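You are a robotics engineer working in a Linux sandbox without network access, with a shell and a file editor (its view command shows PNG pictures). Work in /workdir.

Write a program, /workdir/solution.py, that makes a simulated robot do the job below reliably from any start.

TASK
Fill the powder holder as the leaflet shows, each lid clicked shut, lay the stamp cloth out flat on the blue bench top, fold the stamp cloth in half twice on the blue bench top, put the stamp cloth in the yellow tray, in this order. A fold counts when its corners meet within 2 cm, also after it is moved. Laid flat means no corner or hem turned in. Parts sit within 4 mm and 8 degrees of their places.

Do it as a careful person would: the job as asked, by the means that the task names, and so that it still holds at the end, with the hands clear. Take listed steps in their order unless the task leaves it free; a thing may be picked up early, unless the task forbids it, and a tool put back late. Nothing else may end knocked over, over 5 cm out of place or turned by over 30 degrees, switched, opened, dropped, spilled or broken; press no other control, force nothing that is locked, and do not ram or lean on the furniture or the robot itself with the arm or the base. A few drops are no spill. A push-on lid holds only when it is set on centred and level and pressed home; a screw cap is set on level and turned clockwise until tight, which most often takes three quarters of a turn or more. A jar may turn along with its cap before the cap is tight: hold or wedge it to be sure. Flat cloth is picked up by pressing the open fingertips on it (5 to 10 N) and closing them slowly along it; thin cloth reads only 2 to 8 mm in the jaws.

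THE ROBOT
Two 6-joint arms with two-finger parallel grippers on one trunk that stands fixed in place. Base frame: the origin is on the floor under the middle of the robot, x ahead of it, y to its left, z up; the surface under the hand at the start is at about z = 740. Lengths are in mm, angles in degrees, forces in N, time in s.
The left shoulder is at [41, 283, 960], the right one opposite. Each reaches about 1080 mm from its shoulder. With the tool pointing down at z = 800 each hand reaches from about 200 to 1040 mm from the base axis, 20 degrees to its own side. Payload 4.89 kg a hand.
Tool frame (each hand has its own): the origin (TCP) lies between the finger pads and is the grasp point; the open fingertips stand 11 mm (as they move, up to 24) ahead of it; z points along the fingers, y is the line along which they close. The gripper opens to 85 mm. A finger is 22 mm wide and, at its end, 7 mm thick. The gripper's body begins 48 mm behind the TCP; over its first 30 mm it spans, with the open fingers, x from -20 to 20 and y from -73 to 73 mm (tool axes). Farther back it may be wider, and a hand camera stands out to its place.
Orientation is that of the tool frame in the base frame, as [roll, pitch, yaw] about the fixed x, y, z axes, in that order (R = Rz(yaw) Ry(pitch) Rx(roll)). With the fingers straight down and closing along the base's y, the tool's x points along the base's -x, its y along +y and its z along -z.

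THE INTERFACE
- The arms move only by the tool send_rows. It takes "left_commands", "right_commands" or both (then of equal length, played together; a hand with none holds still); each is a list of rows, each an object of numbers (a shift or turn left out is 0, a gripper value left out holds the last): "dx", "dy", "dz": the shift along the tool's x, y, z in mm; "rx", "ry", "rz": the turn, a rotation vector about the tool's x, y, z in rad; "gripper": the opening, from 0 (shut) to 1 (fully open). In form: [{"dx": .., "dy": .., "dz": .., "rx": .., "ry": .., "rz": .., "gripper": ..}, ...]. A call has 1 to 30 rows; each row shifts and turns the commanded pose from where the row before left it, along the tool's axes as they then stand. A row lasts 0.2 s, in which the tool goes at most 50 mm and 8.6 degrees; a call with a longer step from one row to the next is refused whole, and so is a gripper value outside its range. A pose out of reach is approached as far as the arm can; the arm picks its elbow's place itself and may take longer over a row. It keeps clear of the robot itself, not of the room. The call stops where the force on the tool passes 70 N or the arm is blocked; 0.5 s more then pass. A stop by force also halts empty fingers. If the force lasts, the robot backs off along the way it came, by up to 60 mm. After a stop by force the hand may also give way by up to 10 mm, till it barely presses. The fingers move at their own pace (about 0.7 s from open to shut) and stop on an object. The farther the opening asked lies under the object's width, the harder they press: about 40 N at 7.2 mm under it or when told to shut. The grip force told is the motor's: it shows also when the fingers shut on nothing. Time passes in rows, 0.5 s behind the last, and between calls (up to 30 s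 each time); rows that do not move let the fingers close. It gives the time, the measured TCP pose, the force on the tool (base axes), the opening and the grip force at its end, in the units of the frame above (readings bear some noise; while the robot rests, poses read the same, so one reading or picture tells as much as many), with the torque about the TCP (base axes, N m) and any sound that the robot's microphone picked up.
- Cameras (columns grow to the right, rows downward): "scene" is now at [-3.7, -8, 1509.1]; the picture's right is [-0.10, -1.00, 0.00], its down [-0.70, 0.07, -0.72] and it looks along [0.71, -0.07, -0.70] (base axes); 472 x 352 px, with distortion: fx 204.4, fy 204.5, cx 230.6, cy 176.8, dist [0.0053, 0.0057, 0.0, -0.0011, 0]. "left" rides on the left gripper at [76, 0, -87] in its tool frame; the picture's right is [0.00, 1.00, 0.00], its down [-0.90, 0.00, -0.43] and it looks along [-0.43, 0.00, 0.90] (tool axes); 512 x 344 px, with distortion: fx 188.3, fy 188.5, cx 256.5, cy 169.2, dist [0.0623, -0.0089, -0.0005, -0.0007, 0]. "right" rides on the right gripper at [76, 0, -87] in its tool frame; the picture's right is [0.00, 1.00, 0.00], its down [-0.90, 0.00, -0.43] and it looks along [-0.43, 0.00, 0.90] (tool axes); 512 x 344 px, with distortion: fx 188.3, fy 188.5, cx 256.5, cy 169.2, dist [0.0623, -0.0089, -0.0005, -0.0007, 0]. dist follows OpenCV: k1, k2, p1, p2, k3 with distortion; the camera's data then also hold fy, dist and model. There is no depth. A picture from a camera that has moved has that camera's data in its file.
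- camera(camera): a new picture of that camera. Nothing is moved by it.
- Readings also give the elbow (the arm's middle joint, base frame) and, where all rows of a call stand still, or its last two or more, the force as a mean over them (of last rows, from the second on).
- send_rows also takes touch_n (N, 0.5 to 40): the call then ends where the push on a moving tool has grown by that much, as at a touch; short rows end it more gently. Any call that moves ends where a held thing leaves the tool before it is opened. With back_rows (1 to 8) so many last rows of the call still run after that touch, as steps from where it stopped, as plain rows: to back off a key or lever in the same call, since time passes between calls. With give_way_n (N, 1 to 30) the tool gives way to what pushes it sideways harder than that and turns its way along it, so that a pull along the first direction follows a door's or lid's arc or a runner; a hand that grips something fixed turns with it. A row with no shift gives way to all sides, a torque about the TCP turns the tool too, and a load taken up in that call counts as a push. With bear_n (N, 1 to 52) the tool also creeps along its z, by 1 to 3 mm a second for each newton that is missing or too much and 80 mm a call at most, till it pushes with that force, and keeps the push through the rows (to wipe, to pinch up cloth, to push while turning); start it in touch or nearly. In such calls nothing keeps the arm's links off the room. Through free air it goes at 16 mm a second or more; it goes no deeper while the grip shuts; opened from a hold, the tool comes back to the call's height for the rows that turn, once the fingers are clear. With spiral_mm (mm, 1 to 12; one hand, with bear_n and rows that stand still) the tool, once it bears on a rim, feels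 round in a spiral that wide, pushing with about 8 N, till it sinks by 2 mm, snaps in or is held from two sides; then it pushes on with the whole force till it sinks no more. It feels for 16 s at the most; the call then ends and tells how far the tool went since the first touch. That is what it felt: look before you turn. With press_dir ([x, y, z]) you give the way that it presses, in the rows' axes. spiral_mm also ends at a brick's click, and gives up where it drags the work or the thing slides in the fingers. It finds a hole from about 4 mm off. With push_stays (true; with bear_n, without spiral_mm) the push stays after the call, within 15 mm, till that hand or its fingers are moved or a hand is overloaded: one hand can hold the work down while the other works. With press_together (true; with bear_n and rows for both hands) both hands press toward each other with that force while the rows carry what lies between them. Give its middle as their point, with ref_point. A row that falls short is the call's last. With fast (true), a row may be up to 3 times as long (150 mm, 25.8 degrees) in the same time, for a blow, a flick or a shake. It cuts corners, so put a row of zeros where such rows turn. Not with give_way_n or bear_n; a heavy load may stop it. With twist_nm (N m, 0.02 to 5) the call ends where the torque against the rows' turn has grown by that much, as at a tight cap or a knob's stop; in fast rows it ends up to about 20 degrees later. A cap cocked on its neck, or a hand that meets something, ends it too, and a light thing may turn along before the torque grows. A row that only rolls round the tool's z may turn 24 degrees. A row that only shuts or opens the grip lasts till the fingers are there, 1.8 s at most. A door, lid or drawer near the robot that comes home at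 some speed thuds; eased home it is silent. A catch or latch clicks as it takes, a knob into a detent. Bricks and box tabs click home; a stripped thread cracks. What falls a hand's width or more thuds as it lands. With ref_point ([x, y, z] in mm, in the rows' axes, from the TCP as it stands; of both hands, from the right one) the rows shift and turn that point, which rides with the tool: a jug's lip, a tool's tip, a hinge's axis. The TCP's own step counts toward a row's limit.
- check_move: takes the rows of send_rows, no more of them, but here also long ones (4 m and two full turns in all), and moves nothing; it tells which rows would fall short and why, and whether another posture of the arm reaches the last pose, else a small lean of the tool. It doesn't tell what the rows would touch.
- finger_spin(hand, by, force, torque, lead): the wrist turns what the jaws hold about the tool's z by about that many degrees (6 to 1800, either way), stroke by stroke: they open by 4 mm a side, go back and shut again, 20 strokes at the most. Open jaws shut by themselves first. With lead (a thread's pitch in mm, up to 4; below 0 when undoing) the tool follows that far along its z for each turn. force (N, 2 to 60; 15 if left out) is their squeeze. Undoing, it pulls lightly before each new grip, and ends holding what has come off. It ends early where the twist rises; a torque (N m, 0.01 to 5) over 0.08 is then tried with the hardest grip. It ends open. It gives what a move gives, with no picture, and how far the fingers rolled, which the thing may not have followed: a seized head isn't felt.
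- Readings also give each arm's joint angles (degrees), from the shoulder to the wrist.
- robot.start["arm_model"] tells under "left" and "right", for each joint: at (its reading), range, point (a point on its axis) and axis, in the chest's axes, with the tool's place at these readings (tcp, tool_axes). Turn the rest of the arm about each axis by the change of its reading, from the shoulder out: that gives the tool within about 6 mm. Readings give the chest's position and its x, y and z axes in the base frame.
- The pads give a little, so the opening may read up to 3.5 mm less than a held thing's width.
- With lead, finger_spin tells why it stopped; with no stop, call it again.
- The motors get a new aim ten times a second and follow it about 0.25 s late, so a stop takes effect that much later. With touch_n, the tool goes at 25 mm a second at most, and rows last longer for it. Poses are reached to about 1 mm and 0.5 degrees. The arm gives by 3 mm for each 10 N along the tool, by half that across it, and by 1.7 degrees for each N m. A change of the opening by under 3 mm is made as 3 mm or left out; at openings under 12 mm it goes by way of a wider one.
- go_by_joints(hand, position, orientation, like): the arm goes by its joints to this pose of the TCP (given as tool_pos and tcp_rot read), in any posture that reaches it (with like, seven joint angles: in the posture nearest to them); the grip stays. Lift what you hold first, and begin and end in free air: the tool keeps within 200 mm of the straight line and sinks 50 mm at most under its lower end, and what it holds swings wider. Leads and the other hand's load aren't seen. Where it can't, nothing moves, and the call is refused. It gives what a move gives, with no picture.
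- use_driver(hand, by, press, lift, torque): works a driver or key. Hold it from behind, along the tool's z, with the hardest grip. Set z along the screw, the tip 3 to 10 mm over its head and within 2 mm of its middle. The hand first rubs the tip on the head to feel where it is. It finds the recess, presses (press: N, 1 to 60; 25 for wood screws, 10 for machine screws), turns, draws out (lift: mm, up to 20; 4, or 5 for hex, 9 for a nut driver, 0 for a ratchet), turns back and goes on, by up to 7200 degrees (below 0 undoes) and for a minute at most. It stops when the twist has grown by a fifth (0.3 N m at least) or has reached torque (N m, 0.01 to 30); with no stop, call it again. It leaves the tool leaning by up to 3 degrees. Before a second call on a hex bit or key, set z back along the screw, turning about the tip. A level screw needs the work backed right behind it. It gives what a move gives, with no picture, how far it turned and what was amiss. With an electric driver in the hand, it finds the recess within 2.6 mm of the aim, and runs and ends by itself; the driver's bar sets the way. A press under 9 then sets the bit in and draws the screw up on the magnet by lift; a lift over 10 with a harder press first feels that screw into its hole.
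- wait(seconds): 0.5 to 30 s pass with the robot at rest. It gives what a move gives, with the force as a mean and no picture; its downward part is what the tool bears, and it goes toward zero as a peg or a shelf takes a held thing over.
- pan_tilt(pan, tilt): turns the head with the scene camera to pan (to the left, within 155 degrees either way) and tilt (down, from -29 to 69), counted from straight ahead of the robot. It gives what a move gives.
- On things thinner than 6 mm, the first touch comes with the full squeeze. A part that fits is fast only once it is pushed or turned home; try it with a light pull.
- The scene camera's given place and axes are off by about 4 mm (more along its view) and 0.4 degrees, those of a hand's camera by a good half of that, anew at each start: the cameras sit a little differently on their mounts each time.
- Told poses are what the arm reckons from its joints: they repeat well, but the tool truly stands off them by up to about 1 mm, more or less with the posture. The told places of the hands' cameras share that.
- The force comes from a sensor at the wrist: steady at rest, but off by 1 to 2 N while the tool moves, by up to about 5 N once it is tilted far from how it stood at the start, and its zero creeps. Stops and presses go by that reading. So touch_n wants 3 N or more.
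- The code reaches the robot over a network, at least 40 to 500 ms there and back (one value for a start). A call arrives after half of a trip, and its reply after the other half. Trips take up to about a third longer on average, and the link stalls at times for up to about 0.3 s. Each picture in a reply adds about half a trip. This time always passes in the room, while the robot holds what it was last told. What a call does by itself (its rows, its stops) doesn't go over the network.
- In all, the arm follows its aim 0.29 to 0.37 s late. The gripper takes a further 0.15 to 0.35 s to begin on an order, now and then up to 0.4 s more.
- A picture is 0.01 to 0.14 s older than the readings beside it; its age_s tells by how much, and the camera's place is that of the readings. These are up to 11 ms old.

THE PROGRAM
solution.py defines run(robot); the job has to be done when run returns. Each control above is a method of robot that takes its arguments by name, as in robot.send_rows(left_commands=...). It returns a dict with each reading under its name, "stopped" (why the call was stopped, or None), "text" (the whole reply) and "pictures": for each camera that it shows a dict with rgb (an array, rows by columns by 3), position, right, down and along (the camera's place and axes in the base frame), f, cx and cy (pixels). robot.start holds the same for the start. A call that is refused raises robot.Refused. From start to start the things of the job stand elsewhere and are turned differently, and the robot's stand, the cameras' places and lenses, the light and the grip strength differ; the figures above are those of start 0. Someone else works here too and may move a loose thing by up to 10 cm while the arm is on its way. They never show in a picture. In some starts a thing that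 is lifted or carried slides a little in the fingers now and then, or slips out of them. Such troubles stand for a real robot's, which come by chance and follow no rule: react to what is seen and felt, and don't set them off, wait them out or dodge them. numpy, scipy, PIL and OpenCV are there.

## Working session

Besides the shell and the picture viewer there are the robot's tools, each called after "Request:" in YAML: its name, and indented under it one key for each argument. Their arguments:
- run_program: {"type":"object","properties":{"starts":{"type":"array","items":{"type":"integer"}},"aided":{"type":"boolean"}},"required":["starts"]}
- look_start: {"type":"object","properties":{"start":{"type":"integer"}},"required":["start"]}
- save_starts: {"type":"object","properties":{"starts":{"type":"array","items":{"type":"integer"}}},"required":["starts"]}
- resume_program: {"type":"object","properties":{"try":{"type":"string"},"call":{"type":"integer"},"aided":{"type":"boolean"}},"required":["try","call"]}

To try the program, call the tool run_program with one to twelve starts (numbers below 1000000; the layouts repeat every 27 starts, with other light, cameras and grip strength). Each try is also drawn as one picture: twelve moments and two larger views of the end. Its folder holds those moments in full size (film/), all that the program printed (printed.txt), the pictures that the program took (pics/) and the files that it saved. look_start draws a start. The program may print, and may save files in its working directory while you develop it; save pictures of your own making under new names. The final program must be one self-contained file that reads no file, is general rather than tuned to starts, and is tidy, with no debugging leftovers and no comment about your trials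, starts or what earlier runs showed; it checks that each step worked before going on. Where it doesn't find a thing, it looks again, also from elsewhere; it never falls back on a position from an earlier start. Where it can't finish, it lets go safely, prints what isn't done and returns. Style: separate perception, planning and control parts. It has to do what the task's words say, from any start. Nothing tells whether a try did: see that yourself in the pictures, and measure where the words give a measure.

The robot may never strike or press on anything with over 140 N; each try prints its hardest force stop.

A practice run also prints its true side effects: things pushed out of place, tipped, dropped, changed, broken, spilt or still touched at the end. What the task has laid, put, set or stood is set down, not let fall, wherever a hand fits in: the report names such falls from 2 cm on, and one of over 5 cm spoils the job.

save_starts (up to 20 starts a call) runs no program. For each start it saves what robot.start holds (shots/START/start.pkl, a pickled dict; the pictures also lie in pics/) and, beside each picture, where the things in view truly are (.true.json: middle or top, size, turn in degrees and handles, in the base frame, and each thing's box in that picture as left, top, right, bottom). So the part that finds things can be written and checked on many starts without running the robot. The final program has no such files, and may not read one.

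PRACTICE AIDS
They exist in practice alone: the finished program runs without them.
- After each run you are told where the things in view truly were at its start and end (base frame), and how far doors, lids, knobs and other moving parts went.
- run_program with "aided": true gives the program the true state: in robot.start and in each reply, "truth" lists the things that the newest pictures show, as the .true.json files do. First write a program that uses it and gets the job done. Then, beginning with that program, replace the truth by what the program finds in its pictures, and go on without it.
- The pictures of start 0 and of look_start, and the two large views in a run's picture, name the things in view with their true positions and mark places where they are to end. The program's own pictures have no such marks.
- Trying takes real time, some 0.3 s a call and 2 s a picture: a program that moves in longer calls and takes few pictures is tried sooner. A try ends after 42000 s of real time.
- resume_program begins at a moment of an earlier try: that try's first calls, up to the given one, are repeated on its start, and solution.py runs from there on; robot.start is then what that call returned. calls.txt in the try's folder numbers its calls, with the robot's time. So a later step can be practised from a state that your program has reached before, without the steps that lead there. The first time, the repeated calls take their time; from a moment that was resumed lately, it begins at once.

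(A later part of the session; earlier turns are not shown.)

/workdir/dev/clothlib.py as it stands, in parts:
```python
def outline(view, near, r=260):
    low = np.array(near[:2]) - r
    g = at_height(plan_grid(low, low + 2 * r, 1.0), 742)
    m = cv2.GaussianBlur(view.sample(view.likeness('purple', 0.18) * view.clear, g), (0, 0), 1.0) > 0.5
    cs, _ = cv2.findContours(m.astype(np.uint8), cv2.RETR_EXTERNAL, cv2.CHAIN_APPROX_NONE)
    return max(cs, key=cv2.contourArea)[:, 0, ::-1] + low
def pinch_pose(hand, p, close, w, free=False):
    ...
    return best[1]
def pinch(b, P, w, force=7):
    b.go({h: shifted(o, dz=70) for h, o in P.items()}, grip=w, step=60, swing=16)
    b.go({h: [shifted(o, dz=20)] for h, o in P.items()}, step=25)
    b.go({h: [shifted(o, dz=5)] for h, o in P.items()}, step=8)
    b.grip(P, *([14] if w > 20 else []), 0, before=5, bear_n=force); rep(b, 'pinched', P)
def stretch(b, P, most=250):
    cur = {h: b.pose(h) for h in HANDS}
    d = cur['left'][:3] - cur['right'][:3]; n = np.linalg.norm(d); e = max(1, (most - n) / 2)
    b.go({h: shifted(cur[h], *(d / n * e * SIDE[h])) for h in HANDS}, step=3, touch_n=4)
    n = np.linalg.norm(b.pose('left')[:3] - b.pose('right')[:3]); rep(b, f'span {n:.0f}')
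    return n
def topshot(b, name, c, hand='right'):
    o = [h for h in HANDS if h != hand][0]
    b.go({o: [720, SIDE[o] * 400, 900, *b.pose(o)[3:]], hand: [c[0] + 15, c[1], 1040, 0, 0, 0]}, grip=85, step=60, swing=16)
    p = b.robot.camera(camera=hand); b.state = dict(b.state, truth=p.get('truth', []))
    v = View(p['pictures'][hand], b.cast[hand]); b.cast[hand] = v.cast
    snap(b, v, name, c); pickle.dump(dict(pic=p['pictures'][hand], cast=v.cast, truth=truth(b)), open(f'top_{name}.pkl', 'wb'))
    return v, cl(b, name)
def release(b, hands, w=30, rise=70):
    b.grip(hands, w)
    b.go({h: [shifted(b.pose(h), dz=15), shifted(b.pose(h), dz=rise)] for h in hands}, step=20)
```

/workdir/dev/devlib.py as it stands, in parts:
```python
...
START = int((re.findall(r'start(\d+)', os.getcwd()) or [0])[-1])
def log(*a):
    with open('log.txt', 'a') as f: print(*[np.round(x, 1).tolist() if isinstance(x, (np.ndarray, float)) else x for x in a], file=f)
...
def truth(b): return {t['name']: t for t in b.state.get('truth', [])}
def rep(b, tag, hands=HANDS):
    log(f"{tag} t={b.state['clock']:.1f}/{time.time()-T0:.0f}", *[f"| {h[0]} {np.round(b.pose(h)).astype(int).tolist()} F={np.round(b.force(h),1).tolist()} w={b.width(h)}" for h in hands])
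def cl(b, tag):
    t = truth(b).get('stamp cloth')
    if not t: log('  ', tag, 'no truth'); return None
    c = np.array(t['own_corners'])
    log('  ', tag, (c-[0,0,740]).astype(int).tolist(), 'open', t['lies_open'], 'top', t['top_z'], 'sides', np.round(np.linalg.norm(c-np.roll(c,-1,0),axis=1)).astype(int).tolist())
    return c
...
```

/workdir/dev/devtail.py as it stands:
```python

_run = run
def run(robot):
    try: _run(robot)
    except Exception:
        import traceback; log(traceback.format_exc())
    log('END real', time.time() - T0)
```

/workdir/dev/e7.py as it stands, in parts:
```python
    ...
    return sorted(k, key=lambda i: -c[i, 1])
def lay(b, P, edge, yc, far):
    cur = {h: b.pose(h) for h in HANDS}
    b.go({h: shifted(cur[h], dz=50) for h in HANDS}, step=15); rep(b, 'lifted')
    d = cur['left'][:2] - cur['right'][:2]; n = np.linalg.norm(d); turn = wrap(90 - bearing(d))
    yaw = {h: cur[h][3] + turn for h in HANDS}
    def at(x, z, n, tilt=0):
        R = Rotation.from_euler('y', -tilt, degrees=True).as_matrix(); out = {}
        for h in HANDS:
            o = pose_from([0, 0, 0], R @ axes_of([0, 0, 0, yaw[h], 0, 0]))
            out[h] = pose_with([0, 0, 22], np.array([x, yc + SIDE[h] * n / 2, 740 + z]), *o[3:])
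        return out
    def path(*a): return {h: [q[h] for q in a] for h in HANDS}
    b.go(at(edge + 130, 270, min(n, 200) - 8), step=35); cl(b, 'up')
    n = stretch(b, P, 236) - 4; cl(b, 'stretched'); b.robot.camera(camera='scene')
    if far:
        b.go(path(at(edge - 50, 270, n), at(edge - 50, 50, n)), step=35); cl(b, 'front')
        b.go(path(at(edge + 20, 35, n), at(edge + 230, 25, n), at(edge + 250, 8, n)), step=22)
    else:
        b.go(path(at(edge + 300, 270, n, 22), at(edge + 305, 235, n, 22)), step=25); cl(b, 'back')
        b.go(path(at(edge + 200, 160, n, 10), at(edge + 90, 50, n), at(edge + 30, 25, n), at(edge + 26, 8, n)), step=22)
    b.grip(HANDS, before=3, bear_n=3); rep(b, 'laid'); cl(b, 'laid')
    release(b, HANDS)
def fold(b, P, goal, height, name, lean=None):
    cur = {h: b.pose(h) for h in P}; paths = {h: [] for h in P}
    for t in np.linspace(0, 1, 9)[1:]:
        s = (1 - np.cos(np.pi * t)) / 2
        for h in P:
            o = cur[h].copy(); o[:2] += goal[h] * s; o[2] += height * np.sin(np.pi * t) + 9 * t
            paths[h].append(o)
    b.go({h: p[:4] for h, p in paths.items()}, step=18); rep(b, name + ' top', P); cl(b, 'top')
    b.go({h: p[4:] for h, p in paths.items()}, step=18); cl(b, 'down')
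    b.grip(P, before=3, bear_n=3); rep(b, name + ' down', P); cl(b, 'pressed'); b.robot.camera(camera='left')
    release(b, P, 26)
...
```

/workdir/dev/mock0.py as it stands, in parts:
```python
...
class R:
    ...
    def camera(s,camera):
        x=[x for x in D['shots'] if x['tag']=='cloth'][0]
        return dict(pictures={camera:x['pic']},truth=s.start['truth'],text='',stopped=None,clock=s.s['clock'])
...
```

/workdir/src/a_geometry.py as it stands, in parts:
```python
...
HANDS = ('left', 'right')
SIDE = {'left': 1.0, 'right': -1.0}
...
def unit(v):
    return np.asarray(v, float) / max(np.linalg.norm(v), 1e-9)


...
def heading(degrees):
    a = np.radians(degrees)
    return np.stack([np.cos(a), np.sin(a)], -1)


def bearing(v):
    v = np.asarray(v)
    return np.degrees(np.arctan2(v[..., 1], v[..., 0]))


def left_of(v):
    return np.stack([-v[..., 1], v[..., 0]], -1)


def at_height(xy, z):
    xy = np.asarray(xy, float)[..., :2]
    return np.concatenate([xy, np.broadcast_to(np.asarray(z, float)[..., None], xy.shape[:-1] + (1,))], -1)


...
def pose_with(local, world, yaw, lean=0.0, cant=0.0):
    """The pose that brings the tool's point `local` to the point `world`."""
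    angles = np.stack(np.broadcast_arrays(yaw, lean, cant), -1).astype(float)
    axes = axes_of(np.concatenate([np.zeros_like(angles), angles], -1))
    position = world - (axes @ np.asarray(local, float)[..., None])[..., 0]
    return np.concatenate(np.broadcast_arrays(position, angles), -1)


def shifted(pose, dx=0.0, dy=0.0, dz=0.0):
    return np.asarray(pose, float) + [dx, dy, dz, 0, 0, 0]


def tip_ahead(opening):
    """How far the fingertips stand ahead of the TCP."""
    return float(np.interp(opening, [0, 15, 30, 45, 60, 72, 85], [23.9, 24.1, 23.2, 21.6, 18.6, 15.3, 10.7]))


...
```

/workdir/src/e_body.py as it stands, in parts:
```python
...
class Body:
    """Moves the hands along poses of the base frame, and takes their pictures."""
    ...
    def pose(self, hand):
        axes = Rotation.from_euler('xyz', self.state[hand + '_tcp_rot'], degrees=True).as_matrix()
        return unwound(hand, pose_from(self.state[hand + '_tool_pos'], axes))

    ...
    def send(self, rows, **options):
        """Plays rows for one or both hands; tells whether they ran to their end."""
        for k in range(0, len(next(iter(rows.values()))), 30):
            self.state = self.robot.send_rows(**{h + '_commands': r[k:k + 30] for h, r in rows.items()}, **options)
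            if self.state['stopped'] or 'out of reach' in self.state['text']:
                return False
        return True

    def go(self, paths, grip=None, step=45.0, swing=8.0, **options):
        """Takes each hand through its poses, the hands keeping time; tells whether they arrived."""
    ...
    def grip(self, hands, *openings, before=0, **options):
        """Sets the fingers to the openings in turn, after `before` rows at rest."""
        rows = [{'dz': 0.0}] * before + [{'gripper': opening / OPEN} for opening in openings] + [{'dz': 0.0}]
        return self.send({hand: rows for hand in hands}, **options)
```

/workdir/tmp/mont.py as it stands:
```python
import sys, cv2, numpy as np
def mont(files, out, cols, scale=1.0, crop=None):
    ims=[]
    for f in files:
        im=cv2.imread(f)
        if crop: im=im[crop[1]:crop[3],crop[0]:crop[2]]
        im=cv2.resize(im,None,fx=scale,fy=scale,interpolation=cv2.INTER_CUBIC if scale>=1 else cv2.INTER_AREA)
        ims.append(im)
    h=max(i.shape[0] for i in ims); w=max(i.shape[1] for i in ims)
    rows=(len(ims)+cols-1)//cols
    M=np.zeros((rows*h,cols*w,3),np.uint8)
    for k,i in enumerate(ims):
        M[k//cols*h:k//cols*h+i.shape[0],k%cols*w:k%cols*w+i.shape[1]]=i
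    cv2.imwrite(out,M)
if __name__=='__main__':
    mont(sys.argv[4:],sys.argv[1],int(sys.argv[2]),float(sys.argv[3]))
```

```bash
cd /workdir
python3 - <<'E'
s=open('dev/clothlib.py').read()
a=s.index('def pinch(b'); e=s.index('def stretch')
s=s[:a]+'''def pinch(b, P, w, force=7, slow=True):
    b.go({h: shifted(o, dz=70) for h, o in P.items()}, grip=w, step=60, swing=16)
    b.go({h: [shifted(o, dz=20)] for h, o in P.items()}, step=25)
    b.go({h: [shifted(o, dz=4)] for h, o in P.items()}, step=8)
    rows = [{'dz': 0.0}] * 4 + [{'dx': 0.1 * (-1) ** k, 'gripper': g / 85} for k, g in enumerate(np.arange(w - 4, 12, -4) if slow else [])] + [{'gripper': 0.0}, {'dz': 0.0}]
    b.send({h: rows for h in P}, bear_n=force); rep(b, 'pinched', P)
'''+s[e:]
open('dev/clothlib.py','w').write(s)
s=open('dev/e7.py').read()
lay=s[s.index('def lay('):s.index('def fold(')].replace("236","266").replace("edge + 130, 270","edge + 130, 290").replace("edge - 50, 270","edge - 50, 290").replace("edge + 230, 25, n), at(edge + 250","edge + 225, 25, n), at(edge + 245")
open('dev/e8.py','w').write(lay+'''
def midfold(b, P, w, slow, half, d, name, back=0):
    pinch(b, P, w, 7, slow); cur = {h: b.pose(h) for h in P}
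    def at(s, z): return {h: shifted(cur[h], d[0] * s, d[1] * s, z) for h in P}
    def path(*a): return {h: [q[h] for q in a] for h in P}
    b.go(path(at(0, 40), at(-back, half + 15)), step=20); rep(b, name + ' up', P); cl(b, 'up'); b.robot.camera(camera='scene'); b.robot.camera(camera='right')
    b.go(path(at(-back + 10, half - 15), at(-back + half * .55, half * .5), at(-back + half + 5, 25), at(-back + half + 30, 8)), step=15); cl(b, 'down')
    b.grip(P, before=2, bear_n=3); rep(b, name + ' down', P)
    release(b, P, 26)
def run(robot):
    b = Body(robot); var = (START - 297) // 27 % 4; w = (36, 50)[var % 2]; slow = var > 1
    T = truth(b); edge = T['blue bench top']['top'][0] - 269; yc = {3: -100, 14: -115}[START % 27]
    mid = [edge + 135, yc]
    v, c = topshot(b, '0', T['stamp cloth']['centre'], 'right')
    o = outline(v, T['stamp cloth']['centre']); P = {}
    for h, d in (('left', [1, .7]), ('right', [.6, -1])):
        tip = o[np.argmax(o @ d)]; inw = unit(o[np.linalg.norm(o - tip, axis=1) < 35].mean(0) - tip)
        P[h] = pinch_pose(h, tip + inw * 24, bearing(inw) + 90, 44, True)
    b.go({'right': [760, -330, 950, 0, 0, 0]}, step=60)
    pinch(b, P, 44); lay(b, P, edge, yc, True)
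    v, c = topshot(b, '1', mid)
    b.go({'right': [640, -200, 950, 0, 0, 0]}, step=60)
    N = sorted(np.argsort(c[:, 0])[:2], key=lambda i: -c[i, 1]); u = unit(c[N[0], :2] - c[N[1], :2]); f = -left_of(u); m = c[N, :2].mean(0)
    P = {'left': pinch_pose('left', m + f * (243 - 16), bearing(u), w), 'right': pinch_pose('right', m + f * 14, bearing(u), w)}
    midfold(b, P, w, slow, 148, u, 'fold1', 50)
    b.go({'left': [*b.pose('left')[:2], 900, *b.pose('left')[3:]]}, step=60)
    v, c = topshot(b, '2', mid)
    o = outline(v, mid); (cx, cy), (a1, a2), ang = cv2.minAreaRect(o.astype(np.float32)); log('rect', cx, cy, a1, a2, ang)
    if a1 < a2: a1, a2, ang = a2, a1, ang + 90
    f = heading(ang); f = f * np.sign(f[0]); u = left_of(f); m = np.array([cx, cy])
    P = {h: pose_with([8, 0, tip_ahead(w)], at_height(m + u * SIDE[h] * (a2 / 2 - 14), 740), bearing(f) - 90 * SIDE[h], 10) for h in HANDS}
    b.go({h: shifted(P[h], 0, SIDE[h] * 100, 120) for h in HANDS}, step=60, swing=16)
    midfold(b, P, w, slow, 121, f, 'fold2', 70)
    b.go({h: shifted(b.pose(h), 0, SIDE[h] * 60, 40) for h in HANDS}, step=60)
    b.go({'left': [720, 400, 900, *b.pose('left')[3:]]}, step=60)
    v, c = topshot(b, '3', mid)
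''')
E
cat src/a_geometry.py src/b_view.py src/e_body.py dev/devlib.py dev/clothlib.py dev/e8.py dev/devtail.py > solution.py && python3 dev/mock0.py 300 300 | tail -30
```

```text
calls 16 clock 35.0
04, 1], [791, -271, 6], [588, -231, 16]] open 0.4 top 784.0 sides [85, 169, 207, 208]
Traceback (most recent call last):
  File "<string>", line 371, in run
  File "<string>", line 355, in run
  File "<string>", line 287, in pinch_pose
TypeError: 'NoneType' object is not subscriptable

END real 0.5
```

```bash
cd /workdir && python3 - <<'E'
s=open('dev/e8.py').read()
s=s.replace("P = {'left': pinch_pose('left', m + f * (243 - 16), bearing(u), w), 'right': pinch_pose('right', m + f * 14, bearing(u), w)}\n    midfold(b, P, w, slow, 148, u, 'fold1', 50)",
"P = {'right': pose_with([0, 0, tip_ahead(w)], at_height(m + f * (243 - 16), 740), bearing(u) - 90), 'left': pose_with([0, 0, tip_ahead(w)], at_height(m + f * 14, 740), bearing(u) - 90)}\n    b.go({'right': shifted(P['right'], 0, -100, 120), 'left': shifted(P['left'], 0, 150, 120)}, step=60, swing=16)\n    midfold(b, P, w, slow, 148, -u, 'fold1', 90)")
s=s.replace("b.go({'right': [640, -200, 950, 0, 0, 0]}, step=60)\n","b.go({'right': [760, -300, 950, 0, 0, 0]}, step=60)\n")
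s=s.replace("b.go({'left': [*b.pose('left')[:2], 900, *b.pose('left')[3:]]}, step=60)","b.go({'left': [[*b.pose('left')[:2], 900, *b.pose('left')[3:]], [620, 300, 900, 0, 0, 0]]}, step=60)")
open('dev/e8.py','w').write(s)
s=open('dev/mock0.py').read()
s=s.replace("        x=[x for","        if s.n>10: [t for t in s.start['truth'] if 'corners' in t][0]['own_corners']=[[610,46,741],[850,43,741],[860,-245,741],[620,-248,741]]\n        x=[x for")
open('dev/mock0.py','w').write(s)
E
cat src/a_geometry.py src/b_view.py src/e_body.py dev/devlib.py dev/clothlib.py dev/e8.py dev/devtail.py > solution.py && python3 dev/mock0.py 300 300 | tail -30
```

```text
calls 41 clock 82.3
open 0.4 top 784.0 sides [240, 288, 240, 294]
fold2 down t=73.6/1 | l [636, -69, 776, -11, 10, 0] F=[0.0, 0.0, 0.0] w=2 | r [805, -102, 776, 169, 10, 0] F=[0.0, 0.0, 0.0] w=2
   3 [[610, 46, 1], [850, 43, 1], [860, -245, 1], [620, -248, 1]] open 0.4 top 784.0 sides [240, 288, 240, 294]
END real 0.8
```

Request:
run_program:
  starts: [300,327,354,381,311,338,365,392]
  aided: true

```text
start 300: the program ran to its end; ended at 113 s after 50 calls; force stops 0; side effects: none; picture: runs/011_start300/film.png
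truly, at the start (base frame, mm): powder holder middle [988.0, -119.0, 749.0], turned -109.0 degrees; champagne powder jar middle [879.0, 239.0, 757.0], turned 128.0 degrees; white powder jar middle [758.0, 338.0, 757.0], turned -137.0 degrees; teal powder jar middle [647.0, 134.0, 757.0], turned 59.0 degrees; ruby powder jar middle [745.0, 462.0, 757.0], turned 150.0 degrees; anti static dabber middle [818.0, 246.0, 776.0], turned -10.0 degrees; powder brush middle [890.0, 327.0, 776.0], turned -151.0 degrees; gold jar lid middle [666.0, 384.0, 746.0], turned -114.0 degrees; white jar lid middle [777.0, 105.0, 746.0], turned 163.0 degrees; teal jar lid middle [674.0, 243.0, 746.0], turned 117.0 degrees; red jar lid middle [746.0, 202.0, 746.0], turned -180.0 degrees; stamp cloth middle [724.0, -159.0, 755.0], its own corners [[732.0, -82.0, 742.0], [814.0, -104.0, 741.0], [791.0, -271.0, 746.0], [588.0, -231.0, 756.0]], 38% lying open; blue bench top top [869.0, -75.0, 740.0], turned -90.0 degrees; cloth tray top [786.0, -443.0, 744.0], turned -94.0 degrees; yellow tray middle [786.0, -443.0, 751.0], turned -94.0 degrees
truly, at the end (base frame, mm): powder holder middle [988.0, -119.0, 749.0], turned -109.0 degrees; champagne powder jar middle [879.0, 239.0, 757.0], turned 128.0 degrees; white powder jar middle [758.0, 338.0, 757.0], turned -137.0 degrees; teal powder jar middle [647.0, 134.0, 757.0], turned 59.0 degrees; ruby powder jar middle [745.0, 462.0, 757.0], turned 150.0 degrees; anti static dabber middle [818.0, 246.0, 776.0], turned -10.0 degrees; powder brush middle [890.0, 327.0, 776.0], turned -151.0 degrees; gold jar lid middle [666.0, 384.0, 746.0], turned -114.0 degrees; white jar lid middle [777.0, 105.0, 746.0], turned 163.0 degrees; teal jar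 lid middle [674.0, 243.0, 746.0], turned 117.0 degrees; red jar lid middle [746.0, 202.0, 746.0], turned -180.0 degrees; stamp cloth middle [772.0, -114.0, 746.0], its own corners [[715.0, -38.0, 741.0], [744.0, -34.0, 741.0], [693.0, -69.0, 741.0], [694.0, -65.0, 742.0]], 29% lying open; blue bench top top [869.0, -75.0, 740.0], turned -90.0 degrees; cloth tray top [786.0, -443.0, 744.0], turned -94.0 degrees; powder leaflet middle [1036.0, 312.0, 873.0], turned -89.0 degrees

start 327: the program ran to its end; ended at 107 s after 50 calls; force stops 0; side effects: none; picture: runs/011_start327/film.png
truly, at the start (base frame, mm): powder holder middle [988.0, -119.0, 749.0], turned -109.0 degrees; champagne powder jar middle [879.0, 239.0, 757.0], turned 128.0 degrees; white powder jar middle [758.0, 338.0, 757.0], turned -137.0 degrees; teal powder jar middle [647.0, 134.0, 757.0], turned 59.0 degrees; ruby powder jar middle [745.0, 462.0, 757.0], turned 150.0 degrees; anti static dabber middle [818.0, 246.0, 776.0], turned -10.0 degrees; powder brush middle [890.0, 327.0, 776.0], turned -151.0 degrees; gold jar lid middle [666.0, 384.0, 746.0], turned -114.0 degrees; white jar lid middle [777.0, 105.0, 746.0], turned 163.0 degrees; teal jar lid middle [674.0, 243.0, 746.0], turned 117.0 degrees; red jar lid middle [746.0, 202.0, 746.0], turned -180.0 degrees; stamp cloth middle [724.0, -159.0, 755.0], its own corners [[732.0, -82.0, 742.0], [814.0, -104.0, 741.0], [791.0, -271.0, 746.0], [588.0, -231.0, 756.0]], 38% lying open; blue bench top top [869.0, -75.0, 740.0], turned -90.0 degrees; cloth tray top [786.0, -443.0, 744.0], turned -94.0 degrees; yellow tray middle [786.0, -443.0, 751.0], turned -94.0 degrees; powder leaflet middle [1036.0,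 312.0, 873.0], turned -89.0 degrees
truly, at the end (base frame, mm): powder holder middle [988.0, -119.0, 749.0], turned -109.0 degrees; champagne powder jar middle [879.0, 239.0, 757.0], turned 128.0 degrees; white powder jar middle [758.0, 338.0, 757.0], turned -137.0 degrees; teal powder jar middle [647.0, 134.0, 757.0], turned 59.0 degrees; ruby powder jar middle [745.0, 462.0, 757.0], turned 150.0 degrees; anti static dabber middle [818.0, 246.0, 776.0], turned -10.0 degrees; powder brush middle [890.0, 327.0, 776.0], turned -151.0 degrees; gold jar lid middle [666.0, 384.0, 746.0], turned -114.0 degrees; white jar lid middle [777.0, 105.0, 746.0], turned 163.0 degrees; teal jar lid middle [674.0, 243.0, 746.0], turned 117.0 degrees; red jar lid middle [746.0, 202.0, 746.0], turned -180.0 degrees; stamp cloth middle [783.0, -125.0, 745.0], its own corners [[715.0, -48.0, 741.0], [734.0, -63.0, 741.0], [717.0, -84.0, 741.0], [716.0, -59.0, 741.0]], 28% lying open; blue bench top top [869.0, -75.0, 740.0], turned -90.0 degrees; cloth tray top [786.0, -443.0, 744.0], turned -94.0 degrees; powder leaflet middle [1036.0, 312.0, 873.0], turned -89.0 degrees

start 354: the program ran to its end; ended at 104 s after 50 calls; force stops 0; side effects: none; picture: runs/011_start354/film.png
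truly, at the start (base frame, mm): powder holder middle [988.0, -119.0, 749.0], turned -109.0 degrees; champagne powder jar middle [879.0, 239.0, 757.0], turned 128.0 degrees; white powder jar middle [758.0, 338.0, 757.0], turned -137.0 degrees; teal powder jar middle [647.0, 134.0, 757.0], turned 59.0 degrees; ruby powder jar middle [745.0, 462.0, 757.0], turned 150.0 degrees; anti static dabber middle [818.0, 246.0, 776.0], turned -10.0 degrees; powder brush middle [890.0, 327.0, 776.0], turned -151.0 degrees; gold jar lid middle [666.0, 384.0, 746.0], turned -114.0 degrees; white jar lid middle [777.0, 105.0, 746.0], turned 163.0 degrees; teal jar lid middle [674.0, 243.0, 746.0], turned 117.0 degrees; red jar lid middle [746.0, 202.0, 746.0], turned -180.0 degrees; stamp cloth middle [724.0, -159.0, 755.0], its own corners [[732.0, -82.0, 742.0], [814.0, -104.0, 741.0], [791.0, -271.0, 746.0], [588.0, -231.0, 756.0]], 38% lying open; blue bench top top [869.0, -75.0, 740.0], turned -90.0 degrees; cloth tray top [786.0, -443.0, 744.0], turned -94.0 degrees; powder leaflet middle [1036.0, 312.0, 873.0], turned -89.0 degrees; yellow tray middle [786.0, -443.0, 751.0], turned -94.0 degrees
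truly, at the end (base frame, mm): powder holder middle [988.0, -119.0, 749.0], turned -109.0 degrees; champagne powder jar middle [879.0, 239.0, 757.0], turned 128.0 degrees; white powder jar middle [758.0, 338.0, 757.0], turned -137.0 degrees; teal powder jar middle [647.0, 134.0, 757.0], turned 59.0 degrees; ruby powder jar middle [745.0, 462.0, 757.0], turned 150.0 degrees; anti static dabber middle [818.0, 246.0, 776.0], turned -10.0 degrees; powder brush middle [890.0, 327.0, 776.0], turned -151.0 degrees; gold jar lid middle [666.0, 384.0, 746.0], turned -114.0 degrees; white jar lid middle [777.0, 105.0, 746.0], turned 163.0 degrees; teal jar lid middle [674.0, 243.0, 746.0], turned 117.0 degrees; red jar lid middle [746.0, 202.0, 746.0], turned -180.0 degrees; stamp cloth middle [780.0, -151.0, 749.0], its own corners [[717.0, -100.0, 741.0], [750.0, -46.0, 741.0], [710.0, -132.0, 744.0], [695.0, -245.0, 741.0]], 35% lying open; blue bench top top [869.0, -75.0, 740.0], turned -90.0 degrees; cloth tray top [786.0, -443.0, 744.0], turned -94.0 degrees; powder leaflet middle [1036.0, 312.0, 873.0], turned -89.0 degrees

start 381: the program ran to its end; ended at 109 s after 50 calls; force stops 0; side effects: none; picture: runs/011_start381/film.png
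truly, at the start (base frame, mm): powder holder middle [988.0, -119.0, 749.0], turned -109.0 degrees; champagne powder jar middle [879.0, 239.0, 757.0], turned 128.0 degrees; white powder jar middle [758.0, 338.0, 757.0], turned -137.0 degrees; teal powder jar middle [647.0, 134.0, 757.0], turned 59.0 degrees; ruby powder jar middle [745.0, 462.0, 757.0], turned 150.0 degrees; anti static dabber middle [818.0, 246.0, 776.0], turned -10.0 degrees; powder brush middle [890.0, 327.0, 776.0], turned -151.0 degrees; gold jar lid middle [666.0, 384.0, 746.0], turned -114.0 degrees; white jar lid middle [777.0, 105.0, 746.0], turned 163.0 degrees; teal jar lid middle [674.0, 243.0, 746.0], turned 117.0 degrees; red jar lid middle [746.0, 202.0, 746.0], turned -180.0 degrees; stamp cloth middle [724.0, -159.0, 755.0], its own corners [[732.0, -82.0, 742.0], [814.0, -104.0, 741.0], [791.0, -271.0, 746.0], [588.0, -231.0, 756.0]], 38% lying open; blue bench top top [869.0, -75.0, 740.0], turned -90.0 degrees; cloth tray top [786.0, -443.0, 744.0], turned -94.0 degrees; yellow tray middle [786.0, -443.0, 751.0], turned -94.0 degrees
truly, at the end (base frame, mm): powder holder middle [988.0, -119.0, 749.0], turned -109.0 degrees; champagne powder jar middle [879.0, 239.0, 757.0], turned 128.0 degrees; white powder jar middle [758.0, 338.0, 757.0], turned -137.0 degrees; teal powder jar middle [647.0, 134.0, 757.0], turned 59.0 degrees; ruby powder jar middle [745.0, 462.0, 757.0], turned 150.0 degrees; anti static dabber middle [818.0, 246.0, 776.0], turned -10.0 degrees; powder brush middle [890.0, 327.0, 776.0], turned -151.0 degrees; gold jar lid middle [666.0, 384.0, 746.0], turned -114.0 degrees; white jar lid middle [777.0, 105.0, 746.0], turned 163.0 degrees; teal jar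 lid middle [674.0, 243.0, 746.0], turned 117.0 degrees; red jar lid middle [746.0, 202.0, 746.0], turned -180.0 degrees; stamp cloth middle [782.0, -110.0, 747.0], its own corners [[718.0, -36.0, 746.0], [755.0, -34.0, 748.0], [728.0, -48.0, 750.0], [717.0, -52.0, 745.0]], 27% lying open; blue bench top top [869.0, -75.0, 740.0], turned -90.0 degrees; cloth tray top [786.0, -443.0, 744.0], turned -94.0 degrees; powder leaflet middle [1036.0, 312.0, 873.0], turned -89.0 degrees

start 311: the program ran to its end; ended at 102 s after 50 calls; force stops 0; side effects: none; picture: runs/011_start311/film.png
truly, at the start (base frame, mm): powder holder middle [1022.0, -178.0, 749.0], turned 82.0 degrees; champagne powder jar middle [753.0, 328.0, 757.0], turned 65.0 degrees; white powder jar middle [896.0, 227.0, 757.0], turned -74.0 degrees; teal powder jar middle [623.0, 302.0, 757.0], turned 0.0 degrees; ruby powder jar middle [724.0, 141.0, 757.0], turned 81.0 degrees; anti static dabber middle [708.0, 467.0, 776.0], turned 28.0 degrees; powder brush middle [836.0, 388.0, 776.0], turned 20.0 degrees; gold jar lid middle [661.0, 230.0, 746.0], turned -114.0 degrees; white jar lid middle [737.0, 55.0, 746.0], turned 150.0 degrees; teal jar lid middle [655.0, 144.0, 746.0], turned 165.0 degrees; red jar lid middle [849.0, 83.0, 746.0], turned -103.0 degrees; stamp cloth middle [748.0, -110.0, 756.0], its own corners [[760.0, -41.0, 743.0], [822.0, -78.0, 741.0], [801.0, -237.0, 752.0], [634.0, -133.0, 741.0]], 34% lying open; blue bench top top [869.0, -75.0, 740.0], turned -90.0 degrees; cloth tray top [724.0, -377.0, 744.0], turned -95.0 degrees; yellow tray middle [724.0, -377.0, 751.0], turned -95.0 degrees
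truly, at the end (base frame, mm): powder holder middle [1022.0, -178.0, 749.0], turned 82.0 degrees; champagne powder jar middle [753.0, 328.0, 757.0], turned 65.0 degrees; white powder jar middle [896.0, 227.0, 757.0], turned -74.0 degrees; teal powder jar middle [623.0, 302.0, 757.0], turned 0.0 degrees; ruby powder jar middle [724.0, 141.0, 757.0], turned 81.0 degrees; anti static dabber middle [708.0, 467.0, 776.0], turned 28.0 degrees; powder brush middle [836.0, 388.0, 776.0], turned 20.0 degrees; gold jar lid middle [661.0, 230.0, 746.0], turned -114.0 degrees; white jar lid middle [739.0, 56.0, 746.0], turned 150.0 degrees; teal jar lid middle [655.0, 144.0, 746.0], turned 165.0 degrees; red jar lid middle [849.0, 83.0, 746.0], turned -103.0 degrees; stamp cloth middle [771.0, -35.0, 758.0], its own corners [[703.0, 17.0, 741.0], [818.0, -36.0, 750.0], [838.0, -136.0, 741.0], [687.0, -105.0, 745.0]], 31% lying open; blue bench top top [869.0, -75.0, 740.0], turned -90.0 degrees; cloth tray top [724.0, -377.0, 744.0], turned -95.0 degrees; powder leaflet middle [1047.0, 263.0, 873.0], turned -90.0 degrees; yellow tray middle [724.0, -377.0, 751.0], turned -95.0 degrees

start 338: the program ran to its end; ended at 106 s after 50 calls; force stops 0; side effects: none; picture: runs/011_start338/film.png
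truly, at the start (base frame, mm): powder holder middle [1022.0, -178.0, 749.0], turned 82.0 degrees; champagne powder jar middle [753.0, 328.0, 757.0], turned 65.0 degrees; white powder jar middle [896.0, 227.0, 757.0], turned -74.0 degrees; teal powder jar middle [623.0, 302.0, 757.0], turned 0.0 degrees; ruby powder jar middle [724.0, 141.0, 757.0], turned 81.0 degrees; anti static dabber middle [708.0, 467.0, 776.0], turned 28.0 degrees; powder brush middle [836.0, 388.0, 776.0], turned 20.0 degrees; gold jar lid middle [661.0, 230.0, 746.0], turned -114.0 degrees; white jar lid middle [737.0, 55.0, 746.0], turned 150.0 degrees; teal jar lid middle [655.0, 144.0, 746.0], turned 165.0 degrees; red jar lid middle [849.0, 83.0, 746.0], turned -103.0 degrees; stamp cloth middle [748.0, -110.0, 756.0], its own corners [[760.0, -41.0, 743.0], [822.0, -78.0, 741.0], [801.0, -237.0, 752.0], [634.0, -133.0, 741.0]], 34% lying open; blue bench top top [869.0, -75.0, 740.0], turned -90.0 degrees; cloth tray top [724.0, -377.0, 744.0], turned -95.0 degrees; yellow tray middle [724.0, -377.0, 751.0], turned -95.0 degrees
truly, at the end (base frame, mm): powder holder middle [1022.0, -178.0, 749.0], turned 82.0 degrees; champagne powder jar middle [753.0, 328.0, 757.0], turned 65.0 degrees; white powder jar middle [896.0, 227.0, 757.0], turned -74.0 degrees; teal powder jar middle [623.0, 302.0, 757.0], turned 0.0 degrees; ruby powder jar middle [724.0, 141.0, 757.0], turned 81.0 degrees; anti static dabber middle [708.0, 467.0, 776.0], turned 28.0 degrees; powder brush middle [836.0, 388.0, 776.0], turned 20.0 degrees; gold jar lid middle [661.0, 230.0, 746.0], turned -114.0 degrees; white jar lid middle [760.0, 81.0, 746.0], turned 152.0 degrees; teal jar lid middle [655.0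, 144.0, 746.0], turned 165.0 degrees; red jar lid middle [849.0, 83.0, 746.0], turned -103.0 degrees; stamp cloth middle [758.0, -11.0, 753.0], its own corners [[658.0, 18.0, 750.0], [767.0, -127.0, 753.0], [776.0, -123.0, 743.0], [717.0, 4.0, 753.0]], 32% lying open; blue bench top top [869.0, -75.0, 740.0], turned -90.0 degrees; cloth tray top [724.0, -377.0, 744.0], turned -95.0 degrees; powder leaflet middle [1047.0, 263.0, 873.0], turned -90.0 degrees; yellow tray middle [724.0, -377.0, 751.0], turned -95.0 degrees

start 365: the program ran to its end; ended at 97 s after 50 calls; force stops 0; side effects: none; picture: runs/011_start365/film.png
truly, at the start (base frame, mm): powder holder middle [1022.0, -178.0, 749.0], turned 82.0 degrees; champagne powder jar middle [753.0, 328.0, 757.0], turned 65.0 degrees; white powder jar middle [896.0, 227.0, 757.0], turned -74.0 degrees; teal powder jar middle [623.0, 302.0, 757.0], turned 0.0 degrees; ruby powder jar middle [724.0, 141.0, 757.0], turned 81.0 degrees; anti static dabber middle [708.0, 467.0, 776.0], turned 28.0 degrees; powder brush middle [836.0, 388.0, 776.0], turned 20.0 degrees; gold jar lid middle [661.0, 230.0, 746.0], turned -114.0 degrees; white jar lid middle [737.0, 55.0, 746.0], turned 150.0 degrees; teal jar lid middle [655.0, 144.0, 746.0], turned 165.0 degrees; red jar lid middle [849.0, 83.0, 746.0], turned -103.0 degrees; stamp cloth middle [748.0, -110.0, 756.0], its own corners [[760.0, -41.0, 743.0], [822.0, -78.0, 741.0], [801.0, -237.0, 752.0], [634.0, -133.0, 741.0]], 34% lying open; blue bench top top [869.0, -75.0, 740.0], turned -90.0 degrees; cloth tray top [724.0, -377.0, 744.0], turned -95.0 degrees; yellow tray middle [724.0, -377.0, 751.0], turned -95.0 degrees
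truly, at the end (base frame, mm): powder holder middle [1022.0, -178.0, 749.0], turned 82.0 degrees; champagne powder jar middle [753.0, 328.0, 757.0], turned 65.0 degrees; white powder jar middle [896.0, 227.0, 757.0], turned -74.0 degrees; teal powder jar middle [623.0, 302.0, 757.0], turned 0.0 degrees; ruby powder jar middle [724.0, 141.0, 757.0], turned 81.0 degrees; anti static dabber middle [708.0, 467.0, 776.0], turned 28.0 degrees; powder brush middle [836.0, 388.0, 776.0], turned 20.0 degrees; gold jar lid middle [661.0, 230.0, 746.0], turned -114.0 degrees; white jar lid middle [763.0, 73.0, 746.0], turned 137.0 degrees; teal jar lid middle [655.0, 144.0, 746.0], turned 165.0 degrees; red jar lid middle [849.0, 83.0, 746.0], turned -103.0 degrees; stamp cloth middle [748.0, -9.0, 753.0], its own corners [[666.0, 73.0, 741.0], [764.0, -101.0, 741.0], [796.0, -106.0, 757.0], [680.0, 45.0, 778.0]], 31% lying open; blue bench top top [869.0, -75.0, 740.0], turned -90.0 degrees; cloth tray top [724.0, -377.0, 744.0], turned -95.0 degrees; powder leaflet middle [1047.0, 263.0, 873.0], turned -90.0 degrees; yellow tray middle [724.0, -377.0, 751.0], turned -95.0 degrees

start 392: the program ran to its end; ended at 109 s after 50 calls; force stops 0; side effects: none; picture: runs/011_start392/film.png
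truly, at the start (base frame, mm): powder holder middle [1022.0, -178.0, 749.0], turned 82.0 degrees; champagne powder jar middle [753.0, 328.0, 757.0], turned 65.0 degrees; white powder jar middle [896.0, 227.0, 757.0], turned -74.0 degrees; teal powder jar middle [623.0, 302.0, 757.0], turned 0.0 degrees; ruby powder jar middle [724.0, 141.0, 757.0], turned 81.0 degrees; anti static dabber middle [708.0, 467.0, 776.0], turned 28.0 degrees; powder brush middle [836.0, 388.0, 776.0], turned 20.0 degrees; gold jar lid middle [661.0, 230.0, 746.0], turned -114.0 degrees; white jar lid middle [737.0, 55.0, 746.0], turned 150.0 degrees; teal jar lid middle [655.0, 144.0, 746.0], turned 165.0 degrees; red jar lid middle [849.0, 83.0, 746.0], turned -103.0 degrees; stamp cloth middle [748.0, -110.0, 756.0], its own corners [[760.0, -41.0, 743.0], [822.0, -78.0, 741.0], [801.0, -237.0, 752.0], [634.0, -133.0, 741.0]], 34% lying open; blue bench top top [869.0, -75.0, 740.0], turned -90.0 degrees; cloth tray top [724.0, -377.0, 744.0], turned -95.0 degrees; yellow tray middle [724.0, -377.0, 751.0], turned -95.0 degrees
truly, at the end (base frame, mm): powder holder middle [1022.0, -178.0, 749.0], turned 82.0 degrees; champagne powder jar middle [753.0, 328.0, 757.0], turned 65.0 degrees; white powder jar middle [896.0, 227.0, 757.0], turned -74.0 degrees; teal powder jar middle [623.0, 302.0, 757.0], turned 0.0 degrees; ruby powder jar middle [724.0, 141.0, 757.0], turned 81.0 degrees; anti static dabber middle [708.0, 467.0, 776.0], turned 28.0 degrees; powder brush middle [836.0, 388.0, 776.0], turned 20.0 degrees; gold jar lid middle [661.0, 230.0, 746.0], turned -114.0 degrees; white jar lid middle [784.0, 61.0, 746.0], turned 122.0 degrees; teal jar lid middle [655.0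, 144.0, 746.0], turned 165.0 degrees; red jar lid middle [849.0, 83.0, 746.0], turned -103.0 degrees; stamp cloth middle [753.0, 7.0, 756.0], its own corners [[617.0, 31.0, 741.0], [781.0, -83.0, 752.0], [744.0, -98.0, 741.0], [699.0, 18.0, 753.0]], 34% lying open; blue bench top top [869.0, -75.0, 740.0], turned -90.0 degrees; cloth tray top [724.0, -377.0, 744.0], turned -95.0 degrees; powder leaflet middle [1047.0, 263.0, 873.0], turned -90.0 degrees; yellow tray middle [724.0, -377.0, 751.0], turned -95.0 degrees
```

```bash
cd /workdir; cat > tmp/pin.sh <<'E'
for d in runs/$1_start*; do echo -n "== ${d##*start}"; grep -E "^(pinched|lifted|span|laid|fold. |carry)|^   !|Error" $d/log.txt | sed -E 's/ t=[^|]*//; s/\[[-0-9, ]*\] F=\[[-0-9.]*, [-0-9.]*, ([-0-9.]*)\]/\1/g; s/.*stopped in row [0-9]* \((.).*held.*/LOST-\1/; s/.*changed by as much.*/TOUCH/; s/\| [lr] //g' | sed -E '/^pinched/!s/ ?[-0-9.]+ w=/ /g' | cut -c1-130| tr '\n' ';' | sed 's/pinched/\n  P/g'; echo; grep -E "^   [0-9] " $d/log.txt | tail -${2:-2} | cut -c1-90; done
E
bash tmp/pin.sh 011;  f=""; for s in 300 327 354 381 311 338 365 392; do for k in 1 2 3; do f="$f runs/011_start$s/top_$k.png"; done; done; python3 tmp/mont.py tmp/a.png 6 0.65 $f
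```

```text
== 300
  P6.6 w=3.2 7.0 w=2.9;lifted 2.9 2.9;TOUCH;span 2.9 2.9;laid 2.9 2.9;
  P6.7 w=2.3 6.9 w=2.3;fold1 up 2.3 2.3;fold1 down 2.3 2.3;
  P7.9 w=2.3 6.9 w=3.5;fold2 up 2.3 3.2;fold2 down 2.3 3.5;
   2 [[616, -40, 2], [852, -44, 7], [865, -53, 5], [621, -46, 1]] open 0.5 top 758.0 sides
   3 [[715, -38, 1], [744, -34, 1], [693, -69, 1], [694, -65, 2]] open 0.3 top 769.0 sides
== 311
  P7.4 w=4.8 7.2 w=1.9;lifted 4.8 1.9;TOUCH;span 4.4 1.9;laid 4.4 1.9;
  P8.0 w=0.0 6.7 w=2.2;   ! 60.6 ['right hand out of reach, approached as far as the arm can: row 9 (row 9: joint 3 at its end (1 is at the shoulder); sh;fold1 up 0.0 2.2;   ! 62.2 ['right hand out of reach, approached as far as the arm can: row 1 (row 1: joint 3 at its end (1 is at the shoulder); sh;fold1 down 0.0 2.2;   ! 66.6 ['right hand out of reach, approached as far as the arm can: row 2 (row 2: joint 3 at its end (1 is at the shoulder); sh;
  P6.7 w=0.0 6.8 w=1.9;LOST-l;fold2 up 0.0 1.9;fold2 down 0.0 1.9;
   2 [[699, 25, 1], [832, -7, 11], [731, -146, 1], [680, -76, 1]] open 0.3 top 807.0 sides
   3 [[703, 17, 1], [818, -36, 10], [838, -136, 1], [687, -105, 5]] open 0.3 top 801.0 sid
== 327
  P6.4 w=10.4 7.8 w=2.8;lifted 9.6 2.8;TOUCH;span 9.6 2.8;laid 9.6 2.8;
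  P6.8 w=2.0 7.2 w=2.4;fold1 up 2.0 2.4;fold1 down 2.0 2.4;
  P7.9 w=5.6 7.4 w=4.4;fold2 up 3.2 3.6;fold2 down 3.2 4.0;
   2 [[615, -60, 2], [853, -47, 4], [872, -61, 6], [626, -64, 1]] open 0.5 top 757.0 sides
   3 [[715, -48, 1], [734, -63, 1], [717, -84, 1], [716, -59, 1]] open 0.3 top 763.0 sides
== 338
  P6.6 w=4.0 8.7 w=3.2;lifted 3.6 3.2;TOUCH;span 3.6 3.2;laid 3.2 3.2;
  P6.9 w=0.0 7.2 w=2.4;   ! 59.0 ['right hand out of reach, approached as far as the arm can: row 8 (row 8: joint 3 at its end (1 is at the shoulder); sh;fold1 up 0.0 2.0;   ! 60.8 ['right hand out of reach, approached as far as the arm can: row 1 (row 1: joint 3 at its end (1 is at the shoulder); sh;fold1 down 0.0 2.0;   ! 65.2 ['right hand out of reach, approached as far as the arm can: row 2 (row 2: joint 3 at its end (1 is at the shoulder); sh;
  P7.2 w=3.6 7.1 w=3.6;fold2 up 2.8 3.6;fold2 down 3.2 3.6;
   2 [[710, 32, 6], [850, -32, 1], [706, -183, 1], [676, -26, 1]] open 0.3 top 804.0 sides
   3 [[658, 18, 10], [767, -127, 13], [776, -123, 3], [717, 4, 13]] open 0.3 top 781.0 sid
== 354
  P8.3 w=2.9 6.6 w=2.9;lifted 2.9 2.9;TOUCH;span 2.9 2.9;laid 2.9 2.9;
  P6.4 w=2.5 5.8 w=2.5;fold1 up 2.5 2.5;fold1 down 2.5 2.5;
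  P7.4 w=2.1 6.7 w=5.5;fold2 up 2.1 2.1;fold2 down 2.1 2.1;
   2 [[620, -100, 2], [862, -100, 1], [868, -107, 1], [623, -111, 1]] open 0.5 top 755.0 s
   3 [[717, -100, 1], [750, -46, 1], [710, -132, 4], [695, -245, 1]] open 0.4 top 777.0 si
== 365
  P7.1 w=3.1 5.2 w=2.7;lifted 2.7 2.7;TOUCH;span 3.1 2.7;laid 2.7 2.7;
  P7.1 w=0.0 7.5 w=2.1;   ! 53.3 ['right hand out of reach, approached as far as the arm can: row 9 (row 9: joint 3 at its end (1 is at the shoulder); sh;fold1 up 0.0 2.1;   ! 54.5 ['right hand out of reach, approached as far as the arm can: row 1 (row 1: joint 3 at its end (1 is at the shoulder); sh;fold1 down 0.0 2.1;   ! 58.5 ['right hand out of reach, approached as far as the arm can: row 2 (row 2: joint 3 at its end (1 is at the shoulder); sh;
  P6.5 w=2.7 6.7 w=5.7;fold2 up 2.7 2.1;fold2 down 2.7 2.1;
   2 [[681, 43, 3], [835, -21, 1], [691, -178, 3], [672, -3, 1]] open 0.4 top 801.0 sides 
   3 [[666, 73, 1], [764, -101, 1], [796, -106, 17], [680, 45, 38]] open 0.3 top 791.0 sid
== 381
  P7.3 w=3.2 8.0 w=2.9;lifted 2.9 2.9;TOUCH;span 3.2 2.9;laid 3.2 2.9;
  P7.0 w=4.4 7.1 w=2.5;fold1 up 2.1 2.5;fold1 down 2.1 2.5;
  P6.9 w=5.1 6.5 w=5.1;fold2 up 4.8 2.1;fold2 down 5.1 2.1;
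   2 [[615, -44, 1], [856, -43, 1], [872, -57, 4], [625, -51, 1]] open 0.5 top 757.0 sides
   3 [[718, -36, 6], [755, -34, 8], [728, -48, 10], [717, -52, 5]] open 0.3 top 765.0 side
== 392
  P7.4 w=4.4 5.9 w=2.4;lifted 4.1 2.4;TOUCH;span 4.1 2.4;laid 4.1 2.4;
  P6.9 w=0.0 7.7 w=2.4;   ! 63.6 ['right hand out of reach, approached as far as the arm can: row 9 (row 9: joint 3 at its end (1 is at the shoulder); sh;fold1 up 0.0 2.4;   ! 64.9 ['right hand out of reach, approached as far as the arm can: row 1 (row 1: joint 3 at its end (1 is at the shoulder); sh;fold1 down 0.0 2.4;   ! 69.3 ['right hand out of reach, approached as far as the arm can: row 2 (row 2: joint 3 at its end (1 is at the shoulder); sh;
  P7.0 w=6.5 7.5 w=4.4;fold2 up 2.7 4.4;fold2 down 2.7 4.8;
   2 [[639, 12, 6], [822, -36, 1], [656, -116, 1], [716, -33, 2]] open 0.3 top 791.0 sides
   3 [[617, 31, 1], [781, -83, 12], [744, -98, 1], [699, 18, 13]] open 0.3 top 792.0 sides
```

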